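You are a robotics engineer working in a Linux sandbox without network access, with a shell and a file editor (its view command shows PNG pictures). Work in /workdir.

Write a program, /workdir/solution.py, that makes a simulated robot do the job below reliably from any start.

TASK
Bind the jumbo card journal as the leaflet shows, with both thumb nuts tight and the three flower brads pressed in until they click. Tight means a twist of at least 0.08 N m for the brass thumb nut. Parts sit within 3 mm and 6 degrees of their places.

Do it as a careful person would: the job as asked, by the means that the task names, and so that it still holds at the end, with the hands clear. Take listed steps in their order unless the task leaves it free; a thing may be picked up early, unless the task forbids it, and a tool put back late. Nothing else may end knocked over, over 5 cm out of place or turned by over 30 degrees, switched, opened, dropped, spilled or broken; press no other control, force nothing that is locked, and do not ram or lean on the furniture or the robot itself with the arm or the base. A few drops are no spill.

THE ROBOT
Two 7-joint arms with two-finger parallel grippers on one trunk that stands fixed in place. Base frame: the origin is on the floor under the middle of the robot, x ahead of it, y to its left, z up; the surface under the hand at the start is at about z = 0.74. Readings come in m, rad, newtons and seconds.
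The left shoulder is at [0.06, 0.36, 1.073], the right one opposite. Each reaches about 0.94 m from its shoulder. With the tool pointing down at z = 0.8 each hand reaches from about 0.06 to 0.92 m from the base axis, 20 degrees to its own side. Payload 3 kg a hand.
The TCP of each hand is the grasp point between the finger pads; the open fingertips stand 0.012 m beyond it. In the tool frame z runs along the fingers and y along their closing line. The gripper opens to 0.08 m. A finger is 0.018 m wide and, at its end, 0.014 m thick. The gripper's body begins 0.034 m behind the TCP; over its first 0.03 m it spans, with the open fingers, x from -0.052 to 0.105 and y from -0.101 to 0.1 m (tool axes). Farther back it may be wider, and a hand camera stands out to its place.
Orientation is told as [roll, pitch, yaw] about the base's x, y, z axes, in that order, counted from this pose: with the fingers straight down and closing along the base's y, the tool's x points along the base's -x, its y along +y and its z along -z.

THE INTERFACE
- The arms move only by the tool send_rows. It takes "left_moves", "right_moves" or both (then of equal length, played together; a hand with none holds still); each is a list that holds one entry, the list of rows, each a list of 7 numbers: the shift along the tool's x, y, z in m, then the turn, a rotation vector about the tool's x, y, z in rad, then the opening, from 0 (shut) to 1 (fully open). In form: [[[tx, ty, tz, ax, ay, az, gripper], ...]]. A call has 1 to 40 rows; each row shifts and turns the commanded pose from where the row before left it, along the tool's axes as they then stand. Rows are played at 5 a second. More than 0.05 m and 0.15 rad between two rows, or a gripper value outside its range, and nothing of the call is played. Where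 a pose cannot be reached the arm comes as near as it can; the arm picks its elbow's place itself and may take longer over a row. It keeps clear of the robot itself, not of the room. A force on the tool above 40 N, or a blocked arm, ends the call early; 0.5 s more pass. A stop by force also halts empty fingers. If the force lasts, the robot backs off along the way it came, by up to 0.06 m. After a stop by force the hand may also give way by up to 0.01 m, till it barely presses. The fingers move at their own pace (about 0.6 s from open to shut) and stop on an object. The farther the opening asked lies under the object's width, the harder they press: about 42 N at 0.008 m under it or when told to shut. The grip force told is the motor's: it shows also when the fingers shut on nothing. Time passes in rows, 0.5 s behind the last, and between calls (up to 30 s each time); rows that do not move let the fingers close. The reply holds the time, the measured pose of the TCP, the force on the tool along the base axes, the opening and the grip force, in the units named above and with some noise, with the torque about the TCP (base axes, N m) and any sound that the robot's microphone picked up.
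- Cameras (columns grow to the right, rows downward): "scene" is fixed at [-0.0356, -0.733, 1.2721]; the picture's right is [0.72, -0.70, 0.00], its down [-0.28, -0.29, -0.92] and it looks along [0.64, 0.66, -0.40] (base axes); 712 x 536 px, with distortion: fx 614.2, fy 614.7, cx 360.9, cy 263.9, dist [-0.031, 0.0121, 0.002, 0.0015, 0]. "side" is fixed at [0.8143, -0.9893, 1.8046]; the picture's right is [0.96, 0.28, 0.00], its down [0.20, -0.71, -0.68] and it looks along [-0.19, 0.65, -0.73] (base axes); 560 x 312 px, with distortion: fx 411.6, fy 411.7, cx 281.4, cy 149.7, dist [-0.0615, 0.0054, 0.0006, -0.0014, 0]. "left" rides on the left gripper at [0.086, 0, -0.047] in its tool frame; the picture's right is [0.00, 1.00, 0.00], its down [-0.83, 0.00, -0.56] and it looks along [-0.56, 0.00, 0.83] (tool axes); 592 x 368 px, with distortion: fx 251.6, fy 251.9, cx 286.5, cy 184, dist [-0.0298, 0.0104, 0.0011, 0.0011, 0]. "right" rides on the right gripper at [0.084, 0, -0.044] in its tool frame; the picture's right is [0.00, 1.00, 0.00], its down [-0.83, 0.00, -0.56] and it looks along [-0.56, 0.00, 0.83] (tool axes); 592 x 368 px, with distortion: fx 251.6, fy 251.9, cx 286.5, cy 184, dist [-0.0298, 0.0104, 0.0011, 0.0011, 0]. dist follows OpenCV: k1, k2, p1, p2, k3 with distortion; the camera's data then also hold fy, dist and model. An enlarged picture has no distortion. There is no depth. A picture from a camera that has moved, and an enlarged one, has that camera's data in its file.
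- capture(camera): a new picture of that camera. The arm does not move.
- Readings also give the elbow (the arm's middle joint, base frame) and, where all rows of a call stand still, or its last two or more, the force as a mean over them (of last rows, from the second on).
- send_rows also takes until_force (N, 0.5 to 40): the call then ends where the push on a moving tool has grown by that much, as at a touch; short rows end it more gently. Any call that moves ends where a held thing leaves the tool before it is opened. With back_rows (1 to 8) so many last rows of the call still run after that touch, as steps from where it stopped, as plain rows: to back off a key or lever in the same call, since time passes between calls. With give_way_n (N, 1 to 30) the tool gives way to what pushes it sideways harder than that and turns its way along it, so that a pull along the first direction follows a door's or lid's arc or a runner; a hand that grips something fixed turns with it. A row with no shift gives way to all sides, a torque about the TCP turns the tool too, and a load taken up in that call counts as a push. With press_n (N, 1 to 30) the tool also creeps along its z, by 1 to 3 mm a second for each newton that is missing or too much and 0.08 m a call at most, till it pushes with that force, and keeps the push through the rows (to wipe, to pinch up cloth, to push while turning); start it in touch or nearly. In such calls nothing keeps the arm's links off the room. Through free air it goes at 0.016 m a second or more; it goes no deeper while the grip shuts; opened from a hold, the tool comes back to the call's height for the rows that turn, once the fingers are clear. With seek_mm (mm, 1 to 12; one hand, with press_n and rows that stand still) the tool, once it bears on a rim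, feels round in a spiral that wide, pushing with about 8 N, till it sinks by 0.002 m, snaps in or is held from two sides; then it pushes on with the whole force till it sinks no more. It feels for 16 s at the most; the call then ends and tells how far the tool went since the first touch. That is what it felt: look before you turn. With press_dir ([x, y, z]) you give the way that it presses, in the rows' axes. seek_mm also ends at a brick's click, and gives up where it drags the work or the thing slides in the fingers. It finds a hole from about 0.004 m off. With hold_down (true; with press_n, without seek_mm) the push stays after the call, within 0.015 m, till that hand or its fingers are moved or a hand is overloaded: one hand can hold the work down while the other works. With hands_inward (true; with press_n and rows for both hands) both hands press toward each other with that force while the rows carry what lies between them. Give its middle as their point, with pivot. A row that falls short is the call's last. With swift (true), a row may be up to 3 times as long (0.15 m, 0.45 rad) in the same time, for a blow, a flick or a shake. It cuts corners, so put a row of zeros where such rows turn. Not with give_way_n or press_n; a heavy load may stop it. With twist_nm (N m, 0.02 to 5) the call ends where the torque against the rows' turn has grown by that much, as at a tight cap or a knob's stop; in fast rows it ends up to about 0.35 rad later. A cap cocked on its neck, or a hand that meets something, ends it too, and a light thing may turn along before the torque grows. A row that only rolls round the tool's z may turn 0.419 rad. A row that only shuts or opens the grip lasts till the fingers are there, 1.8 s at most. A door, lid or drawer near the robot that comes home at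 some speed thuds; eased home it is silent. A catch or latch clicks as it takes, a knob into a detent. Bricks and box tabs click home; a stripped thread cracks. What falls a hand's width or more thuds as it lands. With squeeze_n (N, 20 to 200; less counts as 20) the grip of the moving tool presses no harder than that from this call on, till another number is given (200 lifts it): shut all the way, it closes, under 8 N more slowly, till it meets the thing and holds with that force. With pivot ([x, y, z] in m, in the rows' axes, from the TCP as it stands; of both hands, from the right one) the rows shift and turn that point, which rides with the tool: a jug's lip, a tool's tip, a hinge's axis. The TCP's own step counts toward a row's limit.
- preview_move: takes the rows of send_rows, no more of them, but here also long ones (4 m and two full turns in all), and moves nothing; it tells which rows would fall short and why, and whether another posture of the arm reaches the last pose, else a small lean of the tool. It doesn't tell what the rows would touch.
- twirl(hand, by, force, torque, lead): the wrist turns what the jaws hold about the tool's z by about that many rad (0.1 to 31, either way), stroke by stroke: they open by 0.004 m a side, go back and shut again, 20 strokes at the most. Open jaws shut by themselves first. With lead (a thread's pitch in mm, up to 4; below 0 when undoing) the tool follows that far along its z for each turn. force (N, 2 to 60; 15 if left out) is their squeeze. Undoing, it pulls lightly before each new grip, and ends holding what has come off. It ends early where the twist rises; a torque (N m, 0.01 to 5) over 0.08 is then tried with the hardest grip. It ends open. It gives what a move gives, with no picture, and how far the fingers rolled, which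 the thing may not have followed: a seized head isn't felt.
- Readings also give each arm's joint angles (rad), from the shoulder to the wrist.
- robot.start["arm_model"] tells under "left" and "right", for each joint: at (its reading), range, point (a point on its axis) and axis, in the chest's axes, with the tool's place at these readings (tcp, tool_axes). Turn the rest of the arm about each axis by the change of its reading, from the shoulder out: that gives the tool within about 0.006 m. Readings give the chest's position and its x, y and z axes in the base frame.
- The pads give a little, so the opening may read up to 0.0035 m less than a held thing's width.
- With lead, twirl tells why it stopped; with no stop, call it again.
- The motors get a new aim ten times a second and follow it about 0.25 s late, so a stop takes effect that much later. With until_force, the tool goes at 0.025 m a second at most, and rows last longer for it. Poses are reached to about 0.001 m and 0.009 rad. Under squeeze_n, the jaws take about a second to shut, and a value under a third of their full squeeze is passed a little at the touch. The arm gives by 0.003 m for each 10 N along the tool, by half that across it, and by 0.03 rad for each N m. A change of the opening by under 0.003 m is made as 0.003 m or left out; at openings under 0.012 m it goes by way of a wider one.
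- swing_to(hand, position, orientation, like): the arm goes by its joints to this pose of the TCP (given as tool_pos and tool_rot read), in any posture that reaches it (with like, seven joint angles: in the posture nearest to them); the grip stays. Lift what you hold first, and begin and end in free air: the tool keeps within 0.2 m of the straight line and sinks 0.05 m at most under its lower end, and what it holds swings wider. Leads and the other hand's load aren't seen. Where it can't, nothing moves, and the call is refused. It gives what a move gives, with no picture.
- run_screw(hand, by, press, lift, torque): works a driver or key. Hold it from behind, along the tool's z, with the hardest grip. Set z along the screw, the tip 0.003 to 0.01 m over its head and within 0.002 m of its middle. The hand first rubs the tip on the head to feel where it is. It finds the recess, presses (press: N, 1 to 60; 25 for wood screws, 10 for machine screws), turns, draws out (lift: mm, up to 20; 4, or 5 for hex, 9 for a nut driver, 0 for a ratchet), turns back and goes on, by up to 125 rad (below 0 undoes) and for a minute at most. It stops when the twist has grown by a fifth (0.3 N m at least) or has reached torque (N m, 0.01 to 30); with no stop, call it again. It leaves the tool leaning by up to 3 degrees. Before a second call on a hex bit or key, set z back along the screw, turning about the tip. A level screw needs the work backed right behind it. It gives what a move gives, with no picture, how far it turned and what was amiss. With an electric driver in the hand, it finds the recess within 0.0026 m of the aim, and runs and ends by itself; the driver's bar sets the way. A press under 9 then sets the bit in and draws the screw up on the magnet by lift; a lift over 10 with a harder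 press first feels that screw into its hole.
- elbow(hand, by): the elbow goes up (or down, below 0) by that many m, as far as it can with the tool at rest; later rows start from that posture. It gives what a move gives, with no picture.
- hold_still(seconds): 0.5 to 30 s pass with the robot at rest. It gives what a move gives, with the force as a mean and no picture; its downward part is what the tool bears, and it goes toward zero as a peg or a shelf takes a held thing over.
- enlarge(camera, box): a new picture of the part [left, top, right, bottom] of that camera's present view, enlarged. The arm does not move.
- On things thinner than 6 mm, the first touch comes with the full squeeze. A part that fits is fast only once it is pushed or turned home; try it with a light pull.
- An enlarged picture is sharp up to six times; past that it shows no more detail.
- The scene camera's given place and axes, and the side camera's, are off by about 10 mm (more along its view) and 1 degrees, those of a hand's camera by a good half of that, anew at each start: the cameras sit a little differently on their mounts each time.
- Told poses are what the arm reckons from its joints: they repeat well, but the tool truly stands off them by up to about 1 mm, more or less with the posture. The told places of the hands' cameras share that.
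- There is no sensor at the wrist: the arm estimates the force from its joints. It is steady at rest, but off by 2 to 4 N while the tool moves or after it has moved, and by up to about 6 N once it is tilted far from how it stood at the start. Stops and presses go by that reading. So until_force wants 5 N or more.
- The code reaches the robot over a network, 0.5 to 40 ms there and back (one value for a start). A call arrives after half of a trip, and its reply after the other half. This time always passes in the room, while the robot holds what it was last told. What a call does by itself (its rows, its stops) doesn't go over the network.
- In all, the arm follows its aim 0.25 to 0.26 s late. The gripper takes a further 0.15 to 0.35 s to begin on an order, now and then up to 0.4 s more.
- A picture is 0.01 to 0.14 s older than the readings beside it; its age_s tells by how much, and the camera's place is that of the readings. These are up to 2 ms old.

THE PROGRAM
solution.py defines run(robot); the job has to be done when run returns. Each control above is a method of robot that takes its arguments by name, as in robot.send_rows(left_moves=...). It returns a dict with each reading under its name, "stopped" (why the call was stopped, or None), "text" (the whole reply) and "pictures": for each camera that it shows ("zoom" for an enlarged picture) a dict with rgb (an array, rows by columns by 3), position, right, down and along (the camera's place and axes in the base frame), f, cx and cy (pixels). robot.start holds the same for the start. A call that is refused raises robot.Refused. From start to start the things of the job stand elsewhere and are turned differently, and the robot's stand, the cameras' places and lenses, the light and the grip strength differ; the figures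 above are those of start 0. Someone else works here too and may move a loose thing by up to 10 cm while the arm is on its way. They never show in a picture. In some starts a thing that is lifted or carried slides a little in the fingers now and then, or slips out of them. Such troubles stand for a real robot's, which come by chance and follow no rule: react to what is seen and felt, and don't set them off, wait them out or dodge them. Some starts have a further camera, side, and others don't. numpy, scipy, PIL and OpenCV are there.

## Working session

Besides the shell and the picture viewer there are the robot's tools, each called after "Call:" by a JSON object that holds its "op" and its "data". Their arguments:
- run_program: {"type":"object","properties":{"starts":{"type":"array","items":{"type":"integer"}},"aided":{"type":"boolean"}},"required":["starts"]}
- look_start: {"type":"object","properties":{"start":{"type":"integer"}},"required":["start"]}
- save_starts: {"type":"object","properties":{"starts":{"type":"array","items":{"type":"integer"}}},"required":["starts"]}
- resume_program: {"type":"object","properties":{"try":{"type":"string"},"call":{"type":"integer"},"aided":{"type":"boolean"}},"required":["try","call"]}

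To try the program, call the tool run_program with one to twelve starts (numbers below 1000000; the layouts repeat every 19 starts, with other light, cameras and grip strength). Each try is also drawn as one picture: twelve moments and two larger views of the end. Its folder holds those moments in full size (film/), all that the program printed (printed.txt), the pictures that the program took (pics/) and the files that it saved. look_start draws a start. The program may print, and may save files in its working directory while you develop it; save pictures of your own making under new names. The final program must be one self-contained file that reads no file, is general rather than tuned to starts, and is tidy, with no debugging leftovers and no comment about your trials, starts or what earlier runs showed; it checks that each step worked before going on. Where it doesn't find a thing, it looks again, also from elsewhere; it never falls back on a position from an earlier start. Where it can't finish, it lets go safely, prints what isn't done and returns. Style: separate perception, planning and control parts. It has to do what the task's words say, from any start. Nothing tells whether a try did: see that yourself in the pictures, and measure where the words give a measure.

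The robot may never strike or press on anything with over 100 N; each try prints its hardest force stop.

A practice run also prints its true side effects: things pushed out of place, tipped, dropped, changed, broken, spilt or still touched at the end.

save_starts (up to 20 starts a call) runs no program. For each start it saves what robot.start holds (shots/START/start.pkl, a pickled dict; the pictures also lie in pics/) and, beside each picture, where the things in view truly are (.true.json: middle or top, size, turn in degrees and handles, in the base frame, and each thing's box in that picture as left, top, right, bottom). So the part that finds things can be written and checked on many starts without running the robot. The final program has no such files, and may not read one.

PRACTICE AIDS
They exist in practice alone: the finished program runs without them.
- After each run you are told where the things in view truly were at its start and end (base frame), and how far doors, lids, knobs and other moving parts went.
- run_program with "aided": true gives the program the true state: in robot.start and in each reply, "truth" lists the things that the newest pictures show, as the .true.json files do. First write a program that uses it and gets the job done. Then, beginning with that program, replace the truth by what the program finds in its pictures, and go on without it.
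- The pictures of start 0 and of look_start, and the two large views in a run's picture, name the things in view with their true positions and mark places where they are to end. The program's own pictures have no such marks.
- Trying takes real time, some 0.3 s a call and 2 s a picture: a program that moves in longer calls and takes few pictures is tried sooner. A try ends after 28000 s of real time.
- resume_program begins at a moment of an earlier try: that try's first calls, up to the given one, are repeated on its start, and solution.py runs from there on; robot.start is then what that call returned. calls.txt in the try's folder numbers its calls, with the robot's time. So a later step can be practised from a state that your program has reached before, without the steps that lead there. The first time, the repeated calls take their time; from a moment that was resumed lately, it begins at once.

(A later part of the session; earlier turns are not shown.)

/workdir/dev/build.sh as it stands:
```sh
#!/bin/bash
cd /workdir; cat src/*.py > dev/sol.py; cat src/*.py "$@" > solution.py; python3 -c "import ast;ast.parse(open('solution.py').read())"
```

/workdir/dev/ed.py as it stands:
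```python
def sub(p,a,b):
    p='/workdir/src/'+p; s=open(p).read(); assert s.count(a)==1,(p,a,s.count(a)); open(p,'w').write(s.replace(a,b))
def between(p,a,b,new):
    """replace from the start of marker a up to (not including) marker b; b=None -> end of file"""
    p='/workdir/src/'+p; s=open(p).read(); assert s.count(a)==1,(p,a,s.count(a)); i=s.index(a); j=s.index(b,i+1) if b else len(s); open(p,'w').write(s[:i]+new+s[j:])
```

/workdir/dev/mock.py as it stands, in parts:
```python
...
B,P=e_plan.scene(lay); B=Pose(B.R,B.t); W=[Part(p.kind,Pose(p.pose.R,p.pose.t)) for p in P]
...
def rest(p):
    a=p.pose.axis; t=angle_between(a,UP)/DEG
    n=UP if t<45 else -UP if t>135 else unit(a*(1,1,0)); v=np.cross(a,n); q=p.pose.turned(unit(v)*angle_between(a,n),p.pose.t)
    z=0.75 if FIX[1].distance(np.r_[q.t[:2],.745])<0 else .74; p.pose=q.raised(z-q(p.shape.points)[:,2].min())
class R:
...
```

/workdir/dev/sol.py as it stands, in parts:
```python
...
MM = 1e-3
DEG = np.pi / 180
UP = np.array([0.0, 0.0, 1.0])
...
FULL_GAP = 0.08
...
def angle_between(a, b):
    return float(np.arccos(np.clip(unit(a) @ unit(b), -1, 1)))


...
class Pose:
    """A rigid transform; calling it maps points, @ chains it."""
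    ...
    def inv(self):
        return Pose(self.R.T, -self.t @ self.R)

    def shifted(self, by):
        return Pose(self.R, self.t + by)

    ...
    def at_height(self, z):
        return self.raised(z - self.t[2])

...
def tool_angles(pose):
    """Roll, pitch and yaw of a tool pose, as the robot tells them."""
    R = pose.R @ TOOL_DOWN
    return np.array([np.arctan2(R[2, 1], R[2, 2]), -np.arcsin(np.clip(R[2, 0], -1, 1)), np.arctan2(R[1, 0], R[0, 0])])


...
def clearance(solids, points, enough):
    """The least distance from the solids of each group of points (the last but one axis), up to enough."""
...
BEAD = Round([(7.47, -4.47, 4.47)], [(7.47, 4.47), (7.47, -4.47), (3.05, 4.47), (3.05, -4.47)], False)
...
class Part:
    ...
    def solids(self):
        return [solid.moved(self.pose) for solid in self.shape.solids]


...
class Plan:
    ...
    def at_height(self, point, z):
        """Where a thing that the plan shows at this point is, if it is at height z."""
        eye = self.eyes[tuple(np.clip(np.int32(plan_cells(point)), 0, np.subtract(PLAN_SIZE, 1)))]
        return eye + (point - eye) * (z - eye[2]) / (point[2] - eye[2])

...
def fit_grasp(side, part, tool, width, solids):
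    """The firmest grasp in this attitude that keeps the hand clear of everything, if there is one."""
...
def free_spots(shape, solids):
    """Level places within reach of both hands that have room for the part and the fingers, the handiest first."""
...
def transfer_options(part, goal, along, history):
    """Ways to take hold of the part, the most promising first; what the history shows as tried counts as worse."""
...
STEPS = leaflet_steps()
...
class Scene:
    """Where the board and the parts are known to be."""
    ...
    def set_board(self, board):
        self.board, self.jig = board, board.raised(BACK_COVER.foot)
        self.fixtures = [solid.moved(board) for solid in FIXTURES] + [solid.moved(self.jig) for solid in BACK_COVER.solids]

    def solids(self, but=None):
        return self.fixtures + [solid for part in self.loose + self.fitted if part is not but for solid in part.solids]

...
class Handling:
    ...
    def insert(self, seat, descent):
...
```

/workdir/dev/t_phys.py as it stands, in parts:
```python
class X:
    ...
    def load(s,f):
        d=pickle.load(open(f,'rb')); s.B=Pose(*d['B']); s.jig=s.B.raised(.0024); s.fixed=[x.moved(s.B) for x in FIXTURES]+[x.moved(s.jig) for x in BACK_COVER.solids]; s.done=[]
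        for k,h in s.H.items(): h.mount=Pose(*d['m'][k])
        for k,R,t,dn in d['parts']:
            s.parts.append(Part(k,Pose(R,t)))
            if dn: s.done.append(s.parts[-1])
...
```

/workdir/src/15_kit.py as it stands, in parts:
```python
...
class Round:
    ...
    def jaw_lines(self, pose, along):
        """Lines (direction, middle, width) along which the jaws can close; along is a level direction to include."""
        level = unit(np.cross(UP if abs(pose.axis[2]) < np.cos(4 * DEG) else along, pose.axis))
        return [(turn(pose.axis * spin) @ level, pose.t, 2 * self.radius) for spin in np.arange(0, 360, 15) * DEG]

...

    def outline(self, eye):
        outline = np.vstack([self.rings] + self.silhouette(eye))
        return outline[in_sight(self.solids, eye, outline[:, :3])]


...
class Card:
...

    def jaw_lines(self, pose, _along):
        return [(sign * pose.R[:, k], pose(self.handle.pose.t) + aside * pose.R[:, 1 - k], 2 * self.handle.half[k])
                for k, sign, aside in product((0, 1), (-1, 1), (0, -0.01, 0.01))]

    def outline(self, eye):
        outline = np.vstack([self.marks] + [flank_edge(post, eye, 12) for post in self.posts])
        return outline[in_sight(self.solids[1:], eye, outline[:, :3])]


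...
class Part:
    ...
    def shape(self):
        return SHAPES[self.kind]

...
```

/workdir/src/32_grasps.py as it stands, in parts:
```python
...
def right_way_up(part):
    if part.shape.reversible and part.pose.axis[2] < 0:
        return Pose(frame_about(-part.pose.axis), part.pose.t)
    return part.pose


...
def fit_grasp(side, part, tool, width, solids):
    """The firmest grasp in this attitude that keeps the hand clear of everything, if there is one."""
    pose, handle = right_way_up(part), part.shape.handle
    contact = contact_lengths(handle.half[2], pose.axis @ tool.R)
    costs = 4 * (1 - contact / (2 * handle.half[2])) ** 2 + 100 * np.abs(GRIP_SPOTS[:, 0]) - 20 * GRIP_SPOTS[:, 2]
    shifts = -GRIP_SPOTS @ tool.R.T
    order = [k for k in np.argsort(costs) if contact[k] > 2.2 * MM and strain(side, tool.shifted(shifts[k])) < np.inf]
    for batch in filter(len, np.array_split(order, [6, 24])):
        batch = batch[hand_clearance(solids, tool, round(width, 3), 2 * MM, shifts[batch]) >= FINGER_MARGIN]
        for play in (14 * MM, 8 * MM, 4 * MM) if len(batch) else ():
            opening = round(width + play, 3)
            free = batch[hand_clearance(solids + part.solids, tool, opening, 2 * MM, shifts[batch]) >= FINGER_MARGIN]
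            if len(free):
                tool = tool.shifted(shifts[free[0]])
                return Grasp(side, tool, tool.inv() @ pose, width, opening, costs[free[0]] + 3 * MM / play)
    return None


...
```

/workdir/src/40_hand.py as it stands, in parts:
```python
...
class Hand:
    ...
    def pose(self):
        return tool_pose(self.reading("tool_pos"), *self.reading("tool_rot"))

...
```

```bash
cd /workdir && cat src/46_handling.py src/50_job.py; cat dev/log.py dev/spy.py dev/mock.py; cat dev/ed.py
```

```text
# ----------------------------------------------------------------------------
# Control: handling a part
# ----------------------------------------------------------------------------

APPROACH = 0.03
HOVER = 4 * MM
SQUEEZE = 35.0
TOUCH_FORCE = 11.0


class Handling:
    """One transfer of a part, from taking hold to letting go. The part's pose follows the hand that holds it."""

    def __init__(self, arms, scene, transfer):
        self.arms, self.scene, self.hand = arms, scene, arms.take(transfer.grasp.side)
        self.part, self.grasp, self.place = transfer.part, transfer.grasp, transfer.place
        self.shape, self.held = transfer.part.shape, transfer.grasp.held

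    @property
    def holding(self):
        return self.hand.opening == 0 and -4.5 * MM < self.hand.gap - self.grasp.width < 2 * MM

    def check_hold(self):
        self.part.pose = self.hand.pose @ self.held
        if not self.holding:
            raise Mishap("it slipped out of the fingers")

    def carry_to(self, tool):
        try:
            self.arms.travel(self.hand, tool, self.held(self.shape.points))
        finally:
            self.check_hold()

    def pick(self):
        hand, part = self.hand, self.part
        hand.opening = self.grasp.opening
        self.arms.travel(hand, self.grasp.tool.raised(APPROACH))
        view = hand.look(part.pose.t, 0.06 if isinstance(self.shape, Card) else 0.016)
        fit = fit_below(view, part, self.scene.solids_near(part.pose.t, part))
        if fit.support < FAIR_SUPPORT:
            raise Mishap("it no longer lies where it was seen")
        tool = self.grasp.tool.shifted(fit.pose.t - part.pose.t)
        hand.move(tool.raised(APPROACH / 2), tool, speed=0.025, until_force=TOUCH_FORCE)
        if np.linalg.norm(hand.pose.t - tool.t) > 2 * MM:
            raise Mishap("the fingers met something beside it")
        hand.shut(SQUEEZE)
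        if not self.holding:
            raise Mishap("the fingers did not close on it")
        self.scene.loose.remove(part)
        hand.move(tool.raised(APPROACH), speed=0.06)
        self.check_hold()

    def look_at_hold(self):
        """Update how the part sits in the fingers; tells how far that is from what was believed."""
        if isinstance(self.shape, Card):
            views = [self.hand.look_in_hand(point, 0.035) for point in self.held(np.vstack([POSTS, np.zeros(3)]))]
        else:
            views = [self.hand.look_in_hand(self.held.t, 0.018)]
        fit = fit_in_hand(views, self.shape, self.held)
        if fit.support < FAIR_SUPPORT:
            raise Mishap("it sits unclearly in the fingers")
        before, self.held = self.held, fit.pose
        return np.linalg.norm(self.held(self.shape.points) - before(self.shape.points), axis=1).max()

    def tool_for(self, seat, release):
        """The tool pose that puts the part on its seat as it is held now."""
        tool = seat @ self.held.inv()
        if isinstance(self.shape, Round):
            tool = with_yaw(tool, tool_angles(self.place)[2], seat.t)
        tool = leaned_into_reach(self.hand.side, tool, seat.t + release * UP)
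        room = hand_clearance(self.scene.solids(), tool.raised(release + 3 * MM), round(self.grasp.width, 3), MM)[0]
        if room < 0 or angle_between((tool @ self.held).axis, UP) > 3 * DEG:
            raise Mishap("it cannot be fitted as it is held")
        return tool

    def line_up(self, seat, descent):
        """Hold the part just over its post or hole, until a look shows that it has stayed put in the fingers."""
        self.carry_to(self.place.at_height(OVER_POSTS_Z))
        self.look_at_hold()
        for _ in range(3):
            tool = self.tool_for(seat, descent.release)
            self.hand.move(tool.raised(descent.entry + 2 * HOVER), tool.raised(descent.entry + HOVER), speed=0.04)
            self.check_hold()
            if self.look_at_hold() < 1.5 * MM:
                break
        return self.tool_for(seat, descent.release)

    def lower(self, path):
        """Follow a path downwards with care; tells whether the hand got to its end."""
        self.hand.follow(path, until_force=TOUCH_FORCE)
        self.check_hold()
        return self.hand.pose.t[2] - path[-1].t[2] < 1.5 * MM

    def thread(self, tool, descent):
        """Circle down past the place where the part can catch, more widely if it does; tells whether it got past."""
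        path = straight_down(tool, descent.entry + HOVER, descent.catch, 2.5 * MM)
        if not self.lower(path + wiggle(tool, descent.catch, descent.clear, (0.6 * MM, 0.6 * MM), 3)):
            caught = self.hand.pose.t[2] - tool.t[2]
            below = max(caught - 4 * MM, descent.clear)
            path = wiggle(tool, caught + MM, below, (0.8 * MM, 2 * MM), 5) + straight_down(tool, below, descent.clear, MM)
            if not self.lower(path):
                return False
        return self.look_at_hold() < 2.5 * MM

    def insert(self, seat, descent):
        for _ in range(3):
            tool = self.line_up(seat, descent)
            if self.thread(tool, descent) and self.lower(straight_down(tool, descent.clear + MM, descent.release, 4 * MM)):
                self.let_go()
                self.part.pose = seat
                return
            self.hand.move(tool.raised(descent.entry + 2 * HOVER), speed=0.03)
        raise Mishap("it does not go into its place")

    def set_down(self):
        """Put the part on a free spot, as nearly upright as the hold allows."""
        solids = self.scene.solids()
        tool = plan_set_down(self.hand.side, self.shape, self.held, self.grasp.width, free_spots(self.shape, solids), solids)
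        tool = tool or self.grasp.tool
        self.carry_to(tool.raised(APPROACH))
        self.lower(straight_down(tool, APPROACH, 4 * MM, 5 * MM) + straight_down(tool, 4 * MM, 0, 2 * MM))
        self.let_go()

    def let_go(self):
        self.hand.open_to(self.grasp.width + RELEASE_PLAY)
        self.rise()

    def rise(self):
        self.hand.move(self.hand.aim.at_height(max(self.hand.pose.t[2], OVER_POSTS_Z)), speed=0.1)

    def abandon(self):
        """Leave the part lying safely and take the hand out of the way."""
        if self.holding:
            self.rise()
            with suppress(Mishap):
                self.set_down()
        if self.hand.opening == 0:
            self.hand.open_to(self.grasp.opening)
        self.rise()
        if self.part not in self.scene.loose:
            self.part.pose = self.scene.fallen(self.part)


# ----------------------------------------------------------------------------
# Control: fastening
# ----------------------------------------------------------------------------

NUT_GRIP = 7.5 * MM
NUT_OPENING = 0.029
NUT_STROKE = 4.4
NUT_TORQUE = 0.15
HARDEST_PRESS = 31.0


class NutTurning:
    """Winds a nut that rests on its post down the thread, and twists it tight."""

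    def __init__(self, arms, hand, nut):
        if stretch(hand.side, tool_pose(nut.pose.t)) > LONGEST_STRETCH - 5 * MM:
            hand = arms.take(min(arms.hands, key=lambda side: stretch(side, tool_pose(nut.pose.t))))
        self.arms, self.hand, self.nut = arms, hand, nut
        self.end = nut.pose.raised(NUT_DROP - THREAD_LENGTH)

    def grip(self, roll):
        side, middle = self.hand.side, self.nut.pose.t
        yaw = bearing(side, middle) - side * np.pi / 4 + roll
        return leaned_into_reach(side, tool_pose(middle + NUT_GRIP * UP, yaw=yaw), middle)

    def way_left(self):
        """How far the nut is seen to be from the end of the thread."""
        fit = fit_on_seat([self.hand.look(self.nut.pose.t, 0.02)], NUT, self.nut.pose, ())
        if fit.support > FAIR_SUPPORT:
            self.nut.pose = self.end.at_height(fit.pose.t[2])
        elif fit.support < 0.3:
            raise Mishap("it is no longer on its post")
        return self.nut.pose.t[2] - self.end.t[2]

    def wind_down(self):
        for _ in range(4):
            strokes = min(round(self.way_left() / THREAD_PITCH * 2 * np.pi / NUT_STROKE), 5)
            if strokes < 1:
                break
            self.hand.move(self.grip(NUT_STROKE / 2).raised(-0.2 * MM * strokes), until_force=TOUCH_FORCE)
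            for _ in range(strokes):
                self.hand.wind(NUT_STROKE, 2 * NUT.radius)

    def twist(self, angle, **options):
        self.hand.move(self.grip(np.sign(angle)))
        reply = self.hand.twirl(by=angle, lead=float(np.sign(angle)) * THREAD_PITCH / MM, **options)
        self.hand.opening = NUT_OPENING
        return reply["stopped"] or ""

    def tighten(self):
        """Tells whether the nut took the torque at the end of the thread; one that binds before is backed off."""
        self.hand.opening = NUT_OPENING
        self.arms.travel(self.hand, self.grip(NUT_STROKE / 2).raised(APPROACH))
        for _ in range(3):
            self.wind_down()
            if "torque asked" in self.twist(3 * np.pi, torque=NUT_TORQUE):
                if self.way_left() < 1.5 * MM:
                    return True
                self.twist(-3 * np.pi)
                self.hand.open_to(NUT_OPENING)
        return False


def press_brad(arms, hand, brad):
    """Press a brad that stands in its hole with the shut fingertips, harder and harder, until it clicks."""
    top = brad.pose.t + (BRAD.half_height + FINGERTIP) * UP
    tool = leaned_into_reach(hand.side, tool_pose(top, yaw=tool_angles(hand.pose)[2]), brad.pose.t)
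    hand.opening = 0.0
    arms.travel(hand, tool.raised(0.012))
    idle, clicks = hand.push, arms.clicks
    for depth in np.arange(4, 30, 2.5) * MM:
        hand.move(tool.raised(-depth), speed=0.015, until_force=HARDEST_PRESS)
        if arms.clicks > clicks or hand.push - idle > HARDEST_PRESS - 3:
            break
    hand.move(tool.at_height(OVER_POSTS_Z), speed=0.06)


# ----------------------------------------------------------------------------
# The job
# ----------------------------------------------------------------------------

ATTEMPTS = 10


class Job:
    """Works through the leaflet's steps, going on only when a step is seen or felt to be done."""

    def __init__(self, robot):
        self.scene = Scene()
        self.arms = Arms(robot, self.scene)
        self.lookout = Lookout(self.arms, self.scene)
        self.to_do = list(STEPS)

    def fasten(self, part, clicks):
        """Tighten a nut, or press a brad unless it has clicked since that count of clicks."""
        arms = self.arms
        if part.shape is NUT and not NutTurning(arms, arms.nearest(part.pose.t), part).tighten():
            raise Unfinished("a nut does not come tight")
        if part.shape is BRAD:
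            for _ in range(3):
                if arms.clicks == clicks:
                    press_brad(arms, arms.nearest(part.pose.t), part)
                if arms.clicks > clicks:
                    return
                self.lookout.check_seat(arms.nearest(part.pose.t), part)
            raise Unfinished("a brad does not click")

    def attempt(self, step, transfer):
        """Carry out one transfer; after a mishap the part is left lying and the hand is clear of it."""
        handling, part = Handling(self.arms, self.scene, transfer), transfer.part
        try:
            if transfer.final:
                seat = self.lookout.measure_seat(handling.hand, step, transfer.place)
                handling.pick()
                clicks = self.arms.clicks
                handling.insert(seat, plan_descent(step))
                self.scene.fitted.append(part)
                self.lookout.check_seat(handling.hand, part)
                self.fasten(part, clicks)
            else:
                handling.pick()
                handling.look_at_hold()
                handling.set_down()
        except Mishap:
            self.scene.fitted = [other for other in self.scene.fitted if other is not part]
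            handling.abandon()
            raise

    def do_step(self, step):
        history, trouble = [], "it is not found where a hand can take it"
        part = next((part for part in self.scene.loose if part.kind == step.kind and step.kind in CARD_HUES), None)
        for _ in range(ATTEMPTS):
            try:
                part = part and self.lookout.find_again(part)
                transfer = self.scene.choose(step, history, part)
                if transfer is None:
                    part = self.lookout.find_another(step.kind)
                    transfer = self.scene.choose(step, history, part)
                if transfer is None:
                    break
                part = transfer.part
                history.append(transfer)
                self.attempt(step, transfer)
                if transfer.final:
                    return
            except Mishap as mishap:
                trouble = str(mishap)
        raise Unfinished(f"{step.kind}: {trouble}")

    def bind(self):
        self.arms.calibrate()
        self.lookout.search(list(KIT))
        while self.to_do:
            self.do_step(self.to_do[0])
            self.to_do.pop(0)

    def withdraw(self):
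        for hand in self.arms.hands.values():
            with suppress(Mishap):
                self.arms.park(hand)


def run(robot):
    job = Job(robot)
    try:
        job.bind()
        print("The journal is bound: both nuts are tight and the three brads have clicked.")
    except (Unfinished, Mishap) as trouble:
        print(f"Stopped ({trouble}). Not done: {', '.join(step.kind for step in job.to_do)}.")
    job.withdraw()
import pickle,time as _time,traceback
LOGF=None
def L(*a):
    print(*[np.round(x,4).tolist() if isinstance(x,np.ndarray) else round(float(x),3) if isinstance(x,(float,np.floating)) else x for x in a],file=LOGF,flush=True)
def mm(v): return (np.asarray(v)*1e3).round(2)
class Spy:
    def __init__(s,robot):
        global LOGF
        LOGF=open('log.txt','w'); s.r=robot; s.n=0; s.last=robot.start; s.truth=robot.start.get('truth')
    def __getattr__(s,k):
        f=getattr(s.r,k)
        if k in('start','Refused'): return f
        def g(**kw):
            s.n+=1; r=f(**kw)
            if r.get('truth'): s.truth=r['truth']
            if k not in('enlarge','capture','preview_move'):
                extra={q:v for q,v in r.items() if not q.startswith(('left','right','chest','stopped in')) and q not in('text','pictures','truth','time_s') and v}
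                if extra or k!='send_rows': L('   #',s.n,k,{q:v for q,v in kw.items() if 'moves' not in q},'t',r.get('time_s'),extra)
                s.last=r
            return r
        return g


# ---- development logging
_T0=_time.time(); _R=[None]; _KEEP=[]
def _now(): r=_R[0]; return f"@{r.n} t{r.last.get('time_s',0):.0f} w{(_time.time()-_T0)/60:.1f}"
def _ang(p): return (tool_angles(p)/DEG).round().astype(int)
def _tilt(p): return round(angle_between(p.axis,UP)/DEG,1)
def _wrap(owner,name,before=None,after=None):
    f=owner[name] if isinstance(owner,dict) else getattr(owner,name)
    def g(*a,**k):
        if before: before(*a,**k)
        r=f(*a,**k)
        if after: after(r,*a,**k)
        return r
    if isinstance(owner,dict): owner[name]=g
    else: setattr(owner,name,g)
_G=globals(); _VIEWS={}
def _v(r,v,picture,tool,mount,gap): v.n=_R[0].n; _VIEWS[v.n]=(v.f,v.centre,tool.R,tool.t,mount.R,mount.t,gap)
_wrap(View,'__init__',after=_v)
def _f(fit): return f's{fit.support:.2f}/{fit.count} @{_R[0].n}'
_wrap(_G,'calibrate_mount',after=lambda r,v:L('mount',mm(r.pose.t),_f(r)))
_wrap(_G,'recognise',after=lambda r,v,c,b:L(' found',r and r.kind,(r.pose.t if r else c).round(3),r and _tilt(r.pose),'@%d'%_R[0].n))
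_wrap(Plan,'find_card',after=lambda r,p,k,h:L(' card',k,r.pose.t.round(3),round(r.pose.yaw/DEG),_tilt(r.pose),_f(r)))
_wrap(_G,'fit_lying_card',after=lambda r,v,p,b:L('  lying',mm(r.pose.t-p.pose.t),_tilt(r.pose),_f(r)))
_wrap(_G,'fit_below',after=lambda r,v,p,b:L('  below',mm(r.pose.t-p.pose.t),_f(r)))
_wrap(_G,'fit_in_hand',after=lambda r,v,s,h:L('  inhand',mm(r.pose.t),'d',mm(r.pose.t-h.t),(h.R@rotation_between(h,r.pose)/DEG).round(1),_f(r)))
_wrap(_G,'fit_landmark',after=lambda r,v,s,p,b:L('  mark',mm(r.pose.t-p),_f(r)))
_wrap(_G,'fit_on_seat',after=lambda r,v,s,p,b:L('  seat',mm(r.pose.t-p.t),'z',round(r.pose.t[2]*1e3,1),_tilt(r.pose),_f(r)))
_wrap(Lookout,'survey',before=lambda s,st:L('SURVEY',_now()))
_wrap(Handling,'lower',after=lambda r,s,p:L('  lower',r,mm(s.hand.pose.t-p[-1].t),s.hand.reading('contact_force'),'gap',round(s.hand.gap*1e3,1)))
_wrap(Hand,'shut',after=lambda r,h,q:L('  shut',round(h.gap*1e3,1),mm(h.pose.t-h.aim.t)))
_wrap(Hand,'wind',after=lambda r,h,*a:L('  wind',_now(),mm(h.pose.t-h.aim.t)))
_wrap(Hand,'move',after=lambda r,h,*a,**k:k.get('until_force',0)>20 and L('  press',mm(h.pose.t-a[-1].t),h.push))
_wrap(Job,'attempt',before=lambda j,st,t:L(' try',t.part.pose.t.round(3),_tilt(t.part.pose),'LR'[t.grasp.side<0],'final' if t.final else 'stage',_ang(t.grasp.tool),_ang(t.place),f'c{t.cost:.1f}',_now()))
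def _save(j,name):
    P=lambda ps:[(p.kind,p.pose.R,p.pose.t) for p in ps]; s=j.scene
    pickle.dump(dict(n=_R[0].n,m={k:(h.mount.R,h.mount.t) for k,h in j.arms.hands.items()},B=(s.board.R,s.board.t),loose=P(s.loose),fitted=P(s.fitted)),open(name,'wb')); pickle.dump(_VIEWS,open('views.pkl','wb'))
def _load(j,name):
    d=pickle.load(open(name,'rb')); s=j.scene; s.set_board(Pose(*d['B'])); s.loose,s.fitted=([Part(k,Pose(R,t)) for k,R,t in d[q]] for q in('loose','fitted'))
    for k,h in j.arms.hands.items(): h.mount=Pose(*d['m'][k])
def _step(j,st): n=len(j.scene.fitted); _save(j,f'state_{n}.pkl'); L('STEP',n,st.kind,_now())
_wrap(Job,'do_step',before=_step)
def _mishap(s,*a): L('  MISHAP',*a,_now()); Exception.__init__(s,*a)
Mishap.__init__=_mishap
_run=run
def run(robot):
    _R[0]=Spy(robot)
    try: _run(_R[0])
    except Exception: L('CRASH',traceback.format_exc()); print('CRASH')
    L('END',_now()); pickle.dump(_VIEWS,open('views.pkl','wb'))
"""logic-only mock: python3 dev/mock.py LAYOUT SEED P_TROUBLE ; perception is replaced by truth"""
import sys,os,time; sys.path[:0]=['/workdir/dev','/workdir']
import numpy as np, solution as S
from solution import *
import e_plan
lay,seed,ptr=int(sys.argv[1]),int(sys.argv[2]),float(sys.argv[3]); rng=np.random.default_rng(seed)
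B,P=e_plan.scene(lay); B=Pose(B.R,B.t); W=[Part(p.kind,Pose(p.pose.R,p.pose.t)) for p in P]
for k,n in (KIT-Counter(p.kind for p in W)).items():
    for i in range(n): W.append(Part(k,Pose(t=(0.4,rng.uniform(-.4,.4),0.74+SHAPES[k].foot))))
for k,n in (Counter(p.kind for p in W)-KIT).items():
    for i in range(n): W.remove([p for p in W if p.kind==k][-1])
FIX=[x.moved(B) for x in FIXTURES]; os.makedirs('/tmp/mock',exist_ok=True); os.chdir('/tmp/mock')
def rest(p):
    a=p.pose.axis; t=angle_between(a,UP)/DEG
    n=UP if t<45 else -UP if t>135 else unit(a*(1,1,0)); v=np.cross(a,n); q=p.pose.turned(unit(v)*angle_between(a,n),p.pose.t)
    z=0.75 if FIX[1].distance(np.r_[q.t[:2],.745])<0 else .74; p.pose=q.raised(z-q(p.shape.points)[:,2].min())
class R:
    class Refused(Exception): pass
    def __init__(s): s.T={'left':tool_pose((.664,.13,1.05)),'right':tool_pose((.52,-.36,1.07))}; s.g={'left':.08,'right':.08}; s.held={}; s.t=0; s.clicked=set(); s.start=s.rd()
    def rd(s,**k):
        d=dict(time_s=s.t,stopped=None,text='')
        for h,T in s.T.items(): d.update({h+'_tool_pos':T.t,h+'_tool_rot':tool_angles(T),h+'_finger_gap':s.g[h],h+'_contact_force':[0,0,0],h+'_joint angles':[0]*7})
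        return {**d,**k}
    def capture(s,camera): return {'pictures':{camera:dict(rgb=np.zeros((368,592,3),np.uint8),f=251,cx=290,cy=184)}}
    def enlarge(s,camera,box): assert all(type(b) is int for b in box) and box[2]<=592 and box[3]<=368 and min(box)>=0,box; s.cam=camera; return {'pictures':{'zoom':dict(rgb=np.zeros((8,8,3),np.uint8),f=251,cx=4,cy=4)}}
    def twirl(s,hand,by,**k): s.t+=14; return s.rd(stopped='the twist at the wrist rose to the torque asked for')
    def send_rows(s,left_moves=None,right_moves=None,**k):
        h='left' if left_moves else 'right'; rows=(left_moves or right_moves)[0]; assert 0<len(rows)<=40; s.t+=.5; ex={}; side=1 if h=='left' else -1
        for r in rows:
            r=np.array(r); assert np.linalg.norm(r[:3])<=.05 and np.linalg.norm(r[3:6])<=(.419 if not r[:5].any() else .15),r
            T=s.T[h]=s.T[h]@Pose(turn(r[3:6]),r[:3]); s.t+=.2; g=r[6]*.08
            if stretch(side,T)>.719 or abs(wrist_turn(side,T))>2.85: L('!! out of reach',stretch(side,T),wrist_turn(side,T))
            if hand_clearance(FIX,T,round(s.g[h],3),.001)[0]<-.003: L('!! collision',T.t)
            if h in s.held:
                p,H=s.held[h]; p.pose=T@H
                if p.shape is NUT and r[5]>.3: p.pose=p.pose.at_height(max(p.pose.t[2]-r[5]*.000127,.8147)); s.held[h]=p,T.inv()@p.pose
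                if g>s.g[h]+.001:
                    del s.held[h]; s.g[h]=g
                    if np.linalg.norm((p.pose.t-B.t)[:2])>.065: rest(p)
                elif np.linalg.norm(r[:3])>.01 and rng.random()<ptr/10:
                    del s.held[h]; s.g[h]=g; p.pose=p.pose.shifted(rng.normal(size=3)*.015); rest(p); return s.rd(stopped='left the tool')
                elif np.linalg.norm(r[:3])>.01 and rng.random()<ptr/10: s.held[h]=p,H.turned((0,rng.normal()*.1,0),H.t).shifted(rng.normal(size=3)*(.002,0,.001))
            else:
                for p in W:
                    q=T.inv()(p.pose(p.shape.handle.pose.t)); w=2*np.abs((T.inv()@p.pose).R[1])@(p.shape.handle.half*(1,1,0)) if isinstance(p.shape,Card) else 2*p.shape.radius
                    if abs(q[0])<.018 and abs(q[1])<.004 and -.002<q[2]<.017 and g<w<s.g[h]: s.held[h]=p,T.inv()@p.pose; g=w-.001
                    elif p.shape is BRAD and s.g[h]==0 and np.linalg.norm(q)<.008 and p not in s.clicked: s.clicked.add(p); ex['heard']='snap'
                    elif .06<np.linalg.norm(q)<.1 and np.linalg.norm((p.pose.t-B.t)[:2])>.07 and rng.random()<ptr/300: p.pose=p.pose.shifted(np.r_[-.05,rng.normal()*.03,0]); rest(p); L('!! moved',p.kind)
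                s.g[h]=g
        return s.rd(**ex)
robot=R()
def truth_fit(shape,pose,tol):
    c=[p for p in W if p.shape is shape and np.linalg.norm(p.pose.t-pose.t)<tol]
    return Fit(right_way_up(c[0]),.9,99) if c else Fit(pose,.2,99)
class FP:
    def __init__(s,g): pass
    def find_board(s): return B
    def find_card(s,k,*a): return Fit([p for p in W if p.kind==k][0].pose,.9,99)
    def find_spots(s,sol): return [(p.pose.t+.002,.9) for p in W if isinstance(p.shape,Round)]
def rec(v,c,b):
    q=[p for p in W if isinstance(p.shape,Round) and np.abs(p.pose.t-c).max()<.011]; return Part(q[0].kind,q[0].pose) if q else None
def inh(v,sh,held):
    p,H=s=robot.held[robot.cam]; return Fit(Pose(frame_about(-H.axis),H.t) if sh.reversible and H.axis@held.axis<0 else H,.9,99)
S.Plan=FP; S.recognise=rec; S.calibrate_mount=lambda v:Fit(nominal_mount(),1,99); S.fit_lying_card=lambda v,p,b:truth_fit(p.shape,p.pose,.008); S.fit_below=lambda v,p,b:truth_fit(p.shape,p.pose,.003)
S.fit_in_hand=inh; S.fit_landmark=lambda v,s,p,b:Fit(Pose(t=p),.9,99); S.fit_on_seat=lambda v,s,p,b:truth_fit(s,p,.005)
t0=time.time(); S.run(robot); print(lay,'robot s',round(robot.t),'cpu',round(time.time()-t0)); os.system("grep -E -A14 'CRASH' log.txt; grep -E '!!|MISHAP' log.txt | cut -c1-38 | sort | uniq -c | sort -rn | head -8")
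def sub(p,a,b):
    p='/workdir/src/'+p; s=open(p).read(); assert s.count(a)==1,(p,a,s.count(a)); open(p,'w').write(s.replace(a,b))
def between(p,a,b,new):
    """replace from the start of marker a up to (not including) marker b; b=None -> end of file"""
    p='/workdir/src/'+p; s=open(p).read(); assert s.count(a)==1,(p,a,s.count(a)); i=s.index(a); j=s.index(b,i+1) if b else len(s); open(p,'w').write(s[:i]+new+s[j:])
```

```bash
cd /workdir && python3 - <<'E'
s=open('dev/mock.py').read()
a="if np.linalg.norm((p.pose.t-B.t)[:2])>.065: rest(p)\n"
assert a in s
s=s.replace(a,a+"                    elif p.shape is BEAD: p.pose=p.pose.at_height(max([.7524]+[q.pose.t[2] for q in W if isinstance(q.shape,Card) and np.linalg.norm((q.pose.t-B.t)[:2])<.01])+BEAD.foot)\n")
s=s.replace("os.makedirs('/tmp/mock',exist_ok=True); os.chdir('/tmp/mock')","os.makedirs(f'/tmp/mock/{lay}',exist_ok=True); os.chdir(f'/tmp/mock/{lay}')")
open('dev/mock.py','w').write(s)
E
dev/build.sh dev/log.py dev/spy.py; export OMP_NUM_THREADS=1; (timeout 280 python3 dev/mock.py 0 0 0 > /tmp/m0.txt 2>&1 &  timeout 280 python3 dev/mock.py 6 0 0 > /tmp/m6.txt 2>&1; wait); cat /tmp/m0.txt /tmp/m6.txt
```

```text
The journal is bound: both nuts are tight and the three brads have clicked.
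0 robot s 934 cpu 16
The journal is bound: both nuts are tight and the three brads have clicked.
6 robot s 1030 cpu 34
```

```bash
cd /workdir && export OMP_NUM_THREADS=1; printf "%s\n" 1 3 4 5 7 8 9 13 15 17 | timeout 560 xargs -P2 -I{} sh -c 'python3 dev/mock.py {} 0 0 > /tmp/m{}.txt 2>&1'; for i in 1 3 4 5 7 8 9 13 15 17; do cat /tmp/m$i.txt; done
```

```text
Stopped (blue page: it is not found where a hand can take it). Not done: blue page, brown bead, brown bead, front cover, nut, nut, brad, brad, brad.
1 robot s 569 cpu 27
The journal is bound: both nuts are tight and the three brads have clicked.
3 robot s 986 cpu 30
The journal is bound: both nuts are tight and the three brads have clicked.
4 robot s 982 cpu 36
The journal is bound: both nuts are tight and the three brads have clicked.
5 robot s 918 cpu 31
The journal is bound: both nuts are tight and the three brads have clicked.
7 robot s 971 cpu 28
The journal is bound: both nuts are tight and the three brads have clicked.
8 robot s 925 cpu 32
The journal is bound: both nuts are tight and the three brads have clicked.
9 robot s 1000 cpu 23
The journal is bound: both nuts are tight and the three brads have clicked.
13 robot s 960 cpu 29
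The journal is bound: both nuts are tight and the three brads have clicked.
15 robot s 996 cpu 25
The journal is bound: both nuts are tight and the three brads have clicked.
17 robot s 942 cpu 23
```

```bash
cd /workdir; tail -30 /tmp/mock/1/log.txt; cat dev/e_plan.py; grep -n "try\|STEP" /tmp/mock/1/log.txt | head -40
```

```text
  lower True [-0.0, -0.0, 0.0] [0, 0, 0] gap 29.0
  lower True [-0.0, -0.0, 0.0] [0, 0, 0] gap 29.0
STEP 6 brown bead @404 t361 w0.3
 try [0.521, -0.032, 0.745] 0.2 R final [0, -7, 90] [0, -7, 24] c1.7 @404 t361 w0.3
  shut 13.9 [-0.0, 0.0, 0.0]
  lower True [-0.0, -0.0, 0.0] [0, 0, 0] gap 13.9
  lower True [-0.0, -0.0, 0.0] [0, 0, 0] gap 13.9
STEP 7 brown bead @430 t392 w0.3
 try [0.602, -0.236, 0.745] 0.6 R final [0, 0, 0] [0, 0, 26] c0.6 @430 t392 w0.3
  shut 13.9 [-0.0, 0.0, 0.0]
  lower True [-0.0, -0.0, 0.0] [0, 0, 0] gap 13.9
  lower True [-0.0, -0.0, 0.0] [0, 0, 0] gap 13.9
STEP 8 yellow page @456 t420 w0.3
 try [0.639, 0.212, 0.752] 0.2 R final [0, -7, 50] [0, -7, 90] c3.0 @467 t432 w0.3
  shut 29.0 [-0.0, -0.0, 0.0]
  lower True [-0.0, 0.0, 0.0] [0, 0, 0] gap 29.0
  lower True [-0.0, 0.0, 0.0] [0, 0, 0] gap 29.0
STEP 9 white bead @504 t467 w0.3
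 try [0.716, -0.267, 0.755] 0.1 R final [0, -7, 60] [0, -7, 24] c1.3 @504 t467 w0.4
  shut 13.9 [-0.0, 0.0, 0.0]
  lower True [-0.0, -0.0, 0.0] [0, 0, 0] gap 13.9
  lower True [-0.0, -0.0, 0.0] [0, 0, 0] gap 13.9
STEP 10 white bead @530 t496 w0.4
 try [0.567, -0.403, 0.745] 0.1 R final [0, 0, 45] [0, 0, 26] c0.5 @530 t496 w0.4
  shut 13.9 [-0.0, 0.0, 0.0]
  lower True [-0.0, -0.0, 0.0] [0, 0, 0] gap 13.9
  lower True [-0.0, -0.0, 0.0] [0, 0, 0] gap 13.9
STEP 11 blue page @556 t524 w0.4
SURVEY @567 t538 w0.4
END @614 t569 w0.4
import sys,time,pickle; sys.path.insert(0,'dev')
from sol import *
def scene(s):
    d=pickle.load(open(f'runs/010_start{s}/data.pkl','rb')); B=Pose(*d['board']); parts=[Part(k,Pose(R,t)) for k,(R,t,_) in d['cards'].items()]
    for r in pickle.load(open(f'dev/close{s}.pkl','rb')):
        if r['kind'] and all(np.linalg.norm(p.pose.t-r['t'])>0.008 for p in parts): parts.append(Part(r['kind'],Pose(r['R'],r['t'])))
    return B,parts
if __name__=='__main__':
  for s in map(int,sys.argv[1:]):
    B,parts=scene(s); jig=B.raised(.0024); fixed=[x.moved(B) for x in FIXTURES]+[x.moved(jig) for x in BACK_COVER.solids]; T=0
    for p in parts:
        goal=jig@Pose(t={BEAD:POSTS[0]+0.04*UP,NUT:POSTS[0]+0.068*UP,BRAD:BRAD_HOLES[1]+0.057*UP}.get(p.shape,0.0105*UP if 'green' in p.kind else 0.021*UP))
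        t0=time.time(); m=plan_transfer(p,goal,fixed+[x for q in parts if q is not p for x in q.solids],B.R[:,0]); dt=time.time()-t0; T+=dt
        if m is None: print(s,p.kind,p.pose.t.round(3),p.pose.axis.round(2),'NONE',round(dt,1))
        elif m.cost>3.5: print(s,p.kind,p.pose.t.round(3),'tilt',round(angle_between(p.pose.axis,UP)/DEG),'LR'[m.grasp.side<0],'final' if m.final else 'stage',(tool_angles(m.grasp.tool)/DEG).round(),(m.grasp.held(p.shape.handle.pose.t)*1e3).round(1)[::2],(tool_angles(m.place)/DEG).round(),'left',round(angle_between((m.place@m.grasp.held).axis,UP)/DEG),f'c{m.cost:.1f} g{m.grasp.cost:.1f} {dt:.1f}s')
    print(s,'time',round(T,1))
2:STEP 0 brown bead @185 t134 w0.0
3: try [0.675, -0.117, 0.755] 0.3 R final [0, -7, 15] [0, -7, 24] c1.6 @185 t134 w0.1
7:STEP 1 brown bead @211 t162 w0.1
8: try [0.748, -0.236, 0.755] 0.3 R final [0, 0, 30] [0, 0, 26] c0.7 @211 t162 w0.2
12:STEP 2 green page @237 t189 w0.2
13: try [0.614, 0.036, 0.751] 9.5 R final [1, -9, -6] [0, 0, 90] c1.8 @246 t196 w0.2
17:STEP 3 white bead @281 t231 w0.2
18: try [0.725, 0.003, 0.754] 0.1 R final [0, -7, 105] [0, -7, 24] c1.5 @281 t231 w0.2
22:STEP 4 white bead @307 t263 w0.2
23: try [0.616, -0.172, 0.755] 0.2 R final [0, 0, 60] [0, 0, 26] c0.5 @307 t263 w0.2
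27:STEP 5 pink page @333 t290 w0.2
28: try [0.833, 0.244, 0.752] 0.4 L stage [0, -7, 12] [0, -7, -34] c5.3 @344 t303 w0.2
31: try [0.49, 0.075, 0.742] 0.0 R final [0, 0, 56] [0, 0, 0] c1.2 @367 t326 w0.3
35:STEP 6 brown bead @404 t361 w0.3
36: try [0.521, -0.032, 0.745] 0.2 R final [0, -7, 90] [0, -7, 24] c1.7 @404 t361 w0.3
40:STEP 7 brown bead @430 t392 w0.3
41: try [0.602, -0.236, 0.745] 0.6 R final [0, 0, 0] [0, 0, 26] c0.6 @430 t392 w0.3
45:STEP 8 yellow page @456 t420 w0.3
46: try [0.639, 0.212, 0.752] 0.2 R final [0, -7, 50] [0, -7, 90] c3.0 @467 t432 w0.3
50:STEP 9 white bead @504 t467 w0.3
51: try [0.716, -0.267, 0.755] 0.1 R final [0, -7, 60] [0, -7, 24] c1.3 @504 t467 w0.4
55:STEP 10 white bead @530 t496 w0.4
56: try [0.567, -0.403, 0.745] 0.1 R final [0, 0, 45] [0, 0, 26] c0.5 @530 t496 w0.4
60:STEP 11 blue page @556 t524 w0.4
```

```bash
cd /workdir && export OMP_NUM_THREADS=1; cat > /tmp/dbg.py <<'E'
import sys,pickle; sys.path.insert(0,'/workdir/dev')
from sol import *
d=pickle.load(open('/tmp/mock/1/state_11.pkl','rb')); s=Scene(); s.set_board(Pose(*d['B'])); s.loose,s.fitted=([Part(k,Pose(R,t)) for k,R,t in d[q]] for q in('loose','fitted'))
print('jig',s.jig.t,s.jig.yaw/DEG)
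for p in s.loose: print(p.kind,p.pose.t.round(3),round(p.pose.yaw/DEG),round(angle_between(p.pose.axis,UP)/DEG))
st=STEPS[11]; goal=(s.jig@Pose(t=st.seat)); p=[p for p in s.loose if p.kind==st.kind][0]
for o in transfer_options(p,goal,s.board.R[:,0],())[:30]:
    g=fit_grasp(o.side,p,o.attitude,o.width,s.solids(p))
    print(round(o.cost,1),o.final,o.side,(tool_angles(o.attitude)/DEG).round(),g and round(g.cost,2))
print(free_spots(p.shape,s.solids(p)))
E
python3 /tmp/dbg.py
```

```text
jig [ 0.765  -0.08    0.7524] -0.19999999999999662
blue page [0.838 0.065 0.751] 0 0
front cover [ 0.839 -0.23   0.76 ] 0 0
brad [ 0.691 -0.162  0.759] 0 0
brad [ 0.564 -0.188  0.749] 0 0
brown bead [ 0.477 -0.198  0.745] 0 0
brad [ 0.602 -0.294  0.749] 0 1
nut [ 0.73  -0.385  0.757] 0 0
brown bead [ 0.77  -0.438  0.755] 0 0
nut [ 0.723 -0.462  0.75 ] -90 90
4.9 False 1 [  0. -27.   0.] None
5.0 False 1 [  0. -30.   0.] None
5.0 False 1 [  0. -21.   0.] None
4.0 True 1 [  0. -14.   0.] None
5.1 False 1 [  -0.   27. -180.] None
5.2 False 1 [  -0.   21. -180.] None
5.3 False 1 [  -0.   32. -180.] None
4.2 True 1 [  -0.   14. -180.] None
5.4 False 1 [  -0.   37. -180.] None
5.6 False 1 [  -0.   42. -180.] None
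5.1 True 1 [  0. -21.   0.] None
5.8 False 1 [  -0.   47. -180.] None
4.0 True 1 [  0. -14.   0.] None
5.8 False 1 [  0. -21.   0.] None
5.9 False 1 [  0. -27.   0.] None
6.0 False 1 [  0. -30.   0.] None
6.0 False 1 [  -0.   21. -180.] None
6.0 False 1 [  0. -30.   0.] None
6.0 False 1 [  0. -27.   0.] None
5.3 True 1 [  -0.   21. -180.] None
4.2 True 1 [  -0.   14. -180.] None
6.1 False 1 [  -0.   27. -180.] None
6.3 False 1 [  -0.   27. -180.] None
6.3 False 1 [  -0.   32. -180.] None
6.3 False 1 [  -0.   32. -180.] None
5.9 True 1 [  0. -21.   0.] None
6.4 False 1 [  -0.   37. -180.] None
6.4 False 1 [  -0.   37. -180.] None
6.4 False 1 [  0. -14.   0.] None
6.4 False 1 [  0. -14.   0.] None
[array([ 4.90000000e-01, -5.55111512e-17,  7.40000000e-01]), array([0.49, 0.05, 0.74]), array([ 0.49 , -0.075,  0.74 ]), array([ 0.465, -0.025,  0.74 ]), array([ 0.465, -0.05 ,  0.74 ]), array([0.49 , 0.125, 0.74 ]), array([0.465, 0.125, 0.74 ]), array([0.465, 0.175, 0.74 ])]
```

```bash
cd /workdir && export OMP_NUM_THREADS=1; PYTHONPATH=dev python3 - <<'E'
from ed import *
between('15_kit.py','    def jaw_lines(self, pose, _along):','    def outline(self, eye):\n        outline = np.vstack([self.marks]','''    def jaw_lines(self, pose, _along):
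        """Lines across the block; jaws that close off its middle slide the card along."""
        offsets = MM * np.array([(0, 0), (0, -10), (0, 10), (-16, 0), (16, 0)])
        return [(sign * pose.R[:, k], pose(self.handle.pose.t) + pose.R[:, [k, 1 - k]] @ offset, 2 * self.handle.half[k])
                for k, sign, offset in product((0, 1), (-1, 1), offsets)]

''')
sub('32_grasps.py','''    pose, handle = right_way_up(part), part.shape.handle
    contact =''','''    pose, handle = right_way_up(part), part.shape.handle
    slide = (tool.t - pose(handle.pose.t)) @ tool.R[:, 1]
    pose = pose.shifted(slide * tool.R[:, 1])
    if abs(slide) > MM and clearance(solids, pose(part.shape.points) + 2 * MM * UP, MM) < 0:
        return None
    contact =''')
sub('32_grasps.py','opening = round(width + play, 3)','opening = min(round(width + 2 * abs(slide) + play, 3), FULL_GAP)')
E
dev/build.sh dev/log.py dev/spy.py; (python3 dev/mock.py 1 0 0 & python3 dev/mock.py 15 0 0; wait); grep -A1 "STEP.*\(page\|cover\)" /tmp/mock/1/log.txt /tmp/mock/15/log.txt | grep try | cut -c1-120
printf "%s\n" 0 4 6 9 13 1 | timeout 500 xargs -P2 -I{} sh -c 'python3 dev/mock.py {} 1 0.1 > /tmp/m{}.txt 2>&1'; for i in 0 4 6 9 13 1; do cat /tmp/m$i.txt; done
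```

```text
The journal is bound: both nuts are tight and the three brads have clicked.
15 robot s 996 cpu 25
     10   MISHAP the fingers did not close on 
Stopped (blue page: the fingers did not close on it). Not done: blue page, brown bead, brown bead, front cover, nut, nut, brad, brad, brad.
1 robot s 806 cpu 45
/tmp/mock/1/log.txt- try [0.614, 0.036, 0.751] 9.5 R final [1, -9, -6] [0, 0, 90] c1.8 @246 t196 w0.2
/tmp/mock/1/log.txt- try [0.833, 0.244, 0.752] 0.4 L stage [0, -7, 12] [0, -7, -34] c5.3 @344 t303 w0.3
/tmp/mock/1/log.txt- try [0.639, 0.212, 0.752] 0.2 R final [0, -7, 50] [0, -7, 90] c3.0 @467 t432 w0.4
/tmp/mock/1/log.txt- try [0.838, 0.065, 0.751] 0.3 L stage [0, -21, 0] [0, -21, -40] c7.3 @567 t538 w0.4
/tmp/mock/15/log.txt- try [0.694, 0.216, 0.751] 0.5 L final [0, 0, -90] [0, 0, -90] c0.8 @248 t203 w0.1
/tmp/mock/15/log.txt- try [0.926, 0.389, 0.748] 3.9 L stage [-2, -30, -20] [0, -32, -42] c9.0 @348 t312 w0.2
/tmp/mock/15/log.txt- try [0.684, 0.408, 0.75] 0.5 L final [0, 0, -4] [0, 0, -90] c0.8 @467 t434 w0.2
/tmp/mock/15/log.txt- try [0.838, 0.216, 0.752] 0.2 L final [0, 0, -90] [0, 0, -90] c2.5 @563 t529 w0.3
/tmp/mock/15/log.txt- try [0.837, -0.08, 0.76] 0.1 R final [0, -14, 0] [0, -14, 0] c4.3 @686 t664 w0.3
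      2   MISHAP the hand was stopped on its w
      2   MISHAP it slipped out of the fingers
Stopped (blue page: it slipped out of the fingers). Not done: blue page, brown bead, brown bead, front cover, nut, nut, brad, brad, brad.
0 robot s 673 cpu 61
      1   MISHAP the hand was stopped on its w
      1   MISHAP it slipped out of the fingers
      1   MISHAP it cannot be fitted as it is 
Stopped (yellow page: it slipped out of the fingers). Not done: yellow page, white bead, white bead, blue page, brown bead, brown bead, front cover, nut, nut, brad, brad, brad.
4 robot s 565 cpu 60
      2   MISHAP the hand was stopped on its w
      2   MISHAP it slipped out of the fingers
Stopped (front cover: it slipped out of the fingers). Not done: front cover, nut, nut, brad, brad, brad.
6 robot s 770 cpu 86
      3   MISHAP the hand was stopped on its w
      3   MISHAP it slipped out of the fingers
Stopped (brown bead: it slipped out of the fingers). Not done: brown bead, front cover, nut, nut, brad, brad, brad.
9 robot s 891 cpu 24
      1   MISHAP the hand was stopped on its w
      1   MISHAP it slipped out of the fingers
Stopped (white bead: it is not found where a hand can take it). Not done: white bead, blue page, brown bead, brown bead, front cover, nut, nut, brad, brad, brad.
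13 robot s 579 cpu 379
     10   MISHAP the fingers did not close on 
      4   MISHAP the hand was stopped on its w
      4   MISHAP it slipped out of the fingers
Stopped (blue page: the fingers did not close on it). Not done: blue page, brown bead, brown bead, front cover, nut, nut, brad, brad, brad.
1 robot s 962 cpu 93
```

```bash
cd /workdir && python3 - <<'E'
s=open('dev/log.py').read()
s=s.replace("if r.get('truth'): s.truth=r['truth']","""if r.get('truth'):
                s.truth=r['truth']
                for e in s.truth:
                    key=(tuple(e.get('centre') or ()),e.get('tilt'),e.get('yaw'))
                    if key not in s.seen: s.seen.add(key); print(s.n,e.get('name'),*key,file=s.tf,flush=True)""")
s=s.replace("s.r=robot; s.n=0;","s.r=robot; s.n=0; s.seen=set(); s.tf=open('truth.txt','w');")
open('dev/log.py','w').write(s)
s=open('dev/mock.py').read()
s=s.replace("abs(q[1])<.004 and -.002<q[2]<.017 and g<w<s.g[h]: s.held[h]=p,T.inv()@p.pose;","abs(q[1])<s.g[h]/2-w/2 and -.002<q[2]<.017 and g<w<s.g[h]: s.held[h]=p,(T.inv()@p.pose).shifted((0,-q[1],0));")
open('dev/mock.py','w').write(s)
E
dev/build.sh dev/log.py dev/spy.py; for i in 0 4 6 9 13; do tail -7 /tmp/mock/$i/log.txt | cut -c1-150; echo; done
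```

```text
  shut 29.0 [-0.0, 0.0, 0.0]
   # 639 send_rows {} t 603.4 {'stopped': 'left the tool'}
  MISHAP the hand was stopped on its way @639 t603 w0.2
  MISHAP it slipped out of the fingers @639 t603 w0.2
SURVEY @650 t613 w0.2
SURVEY @695 t641 w0.6
END @742 t673 w1.0

  shut 29.0 [-0.0, 0.0, 0.0]
   # 505 send_rows {} t 494.4 {'stopped': 'left the tool'}
  MISHAP the hand was stopped on its way @505 t494 w0.2
  MISHAP it slipped out of the fingers @505 t494 w0.2
SURVEY @516 t504 w0.2
SURVEY @561 t533 w0.6
END @608 t565 w1.0

  shut 39.0 [-0.0, -0.0, 0.0]
   # 735 send_rows {} t 700.6 {'stopped': 'left the tool'}
  MISHAP the hand was stopped on its way @735 t701 w0.5
  MISHAP it slipped out of the fingers @735 t701 w0.5
SURVEY @746 t710 w0.5
SURVEY @791 t737 w0.9
END @838 t770 w1.4

SURVEY @804 t750 w0.3
SURVEY @843 t773 w0.3
SURVEY @882 t795 w0.3
SURVEY @921 t819 w0.4
SURVEY @960 t841 w0.4
SURVEY @999 t863 w0.4
END @1040 t891 w0.4

 try [0.788, -0.013, 0.755] 0.3 R final [0, -14, 45] [0, -14, 33] c1.6 @557 t522 w3.4
  shut 13.9 [0.0, 0.0, 0.0]
  lower True [0.0, -0.0, 0.0] [0, 0, 0] gap 13.9
  lower True [0.0, -0.0, 0.0] [0, 0, 0] gap 13.9
STEP 10 white bead @585 t556 w3.4
SURVEY @585 t556 w4.8
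END @623 t579 w6.3
```

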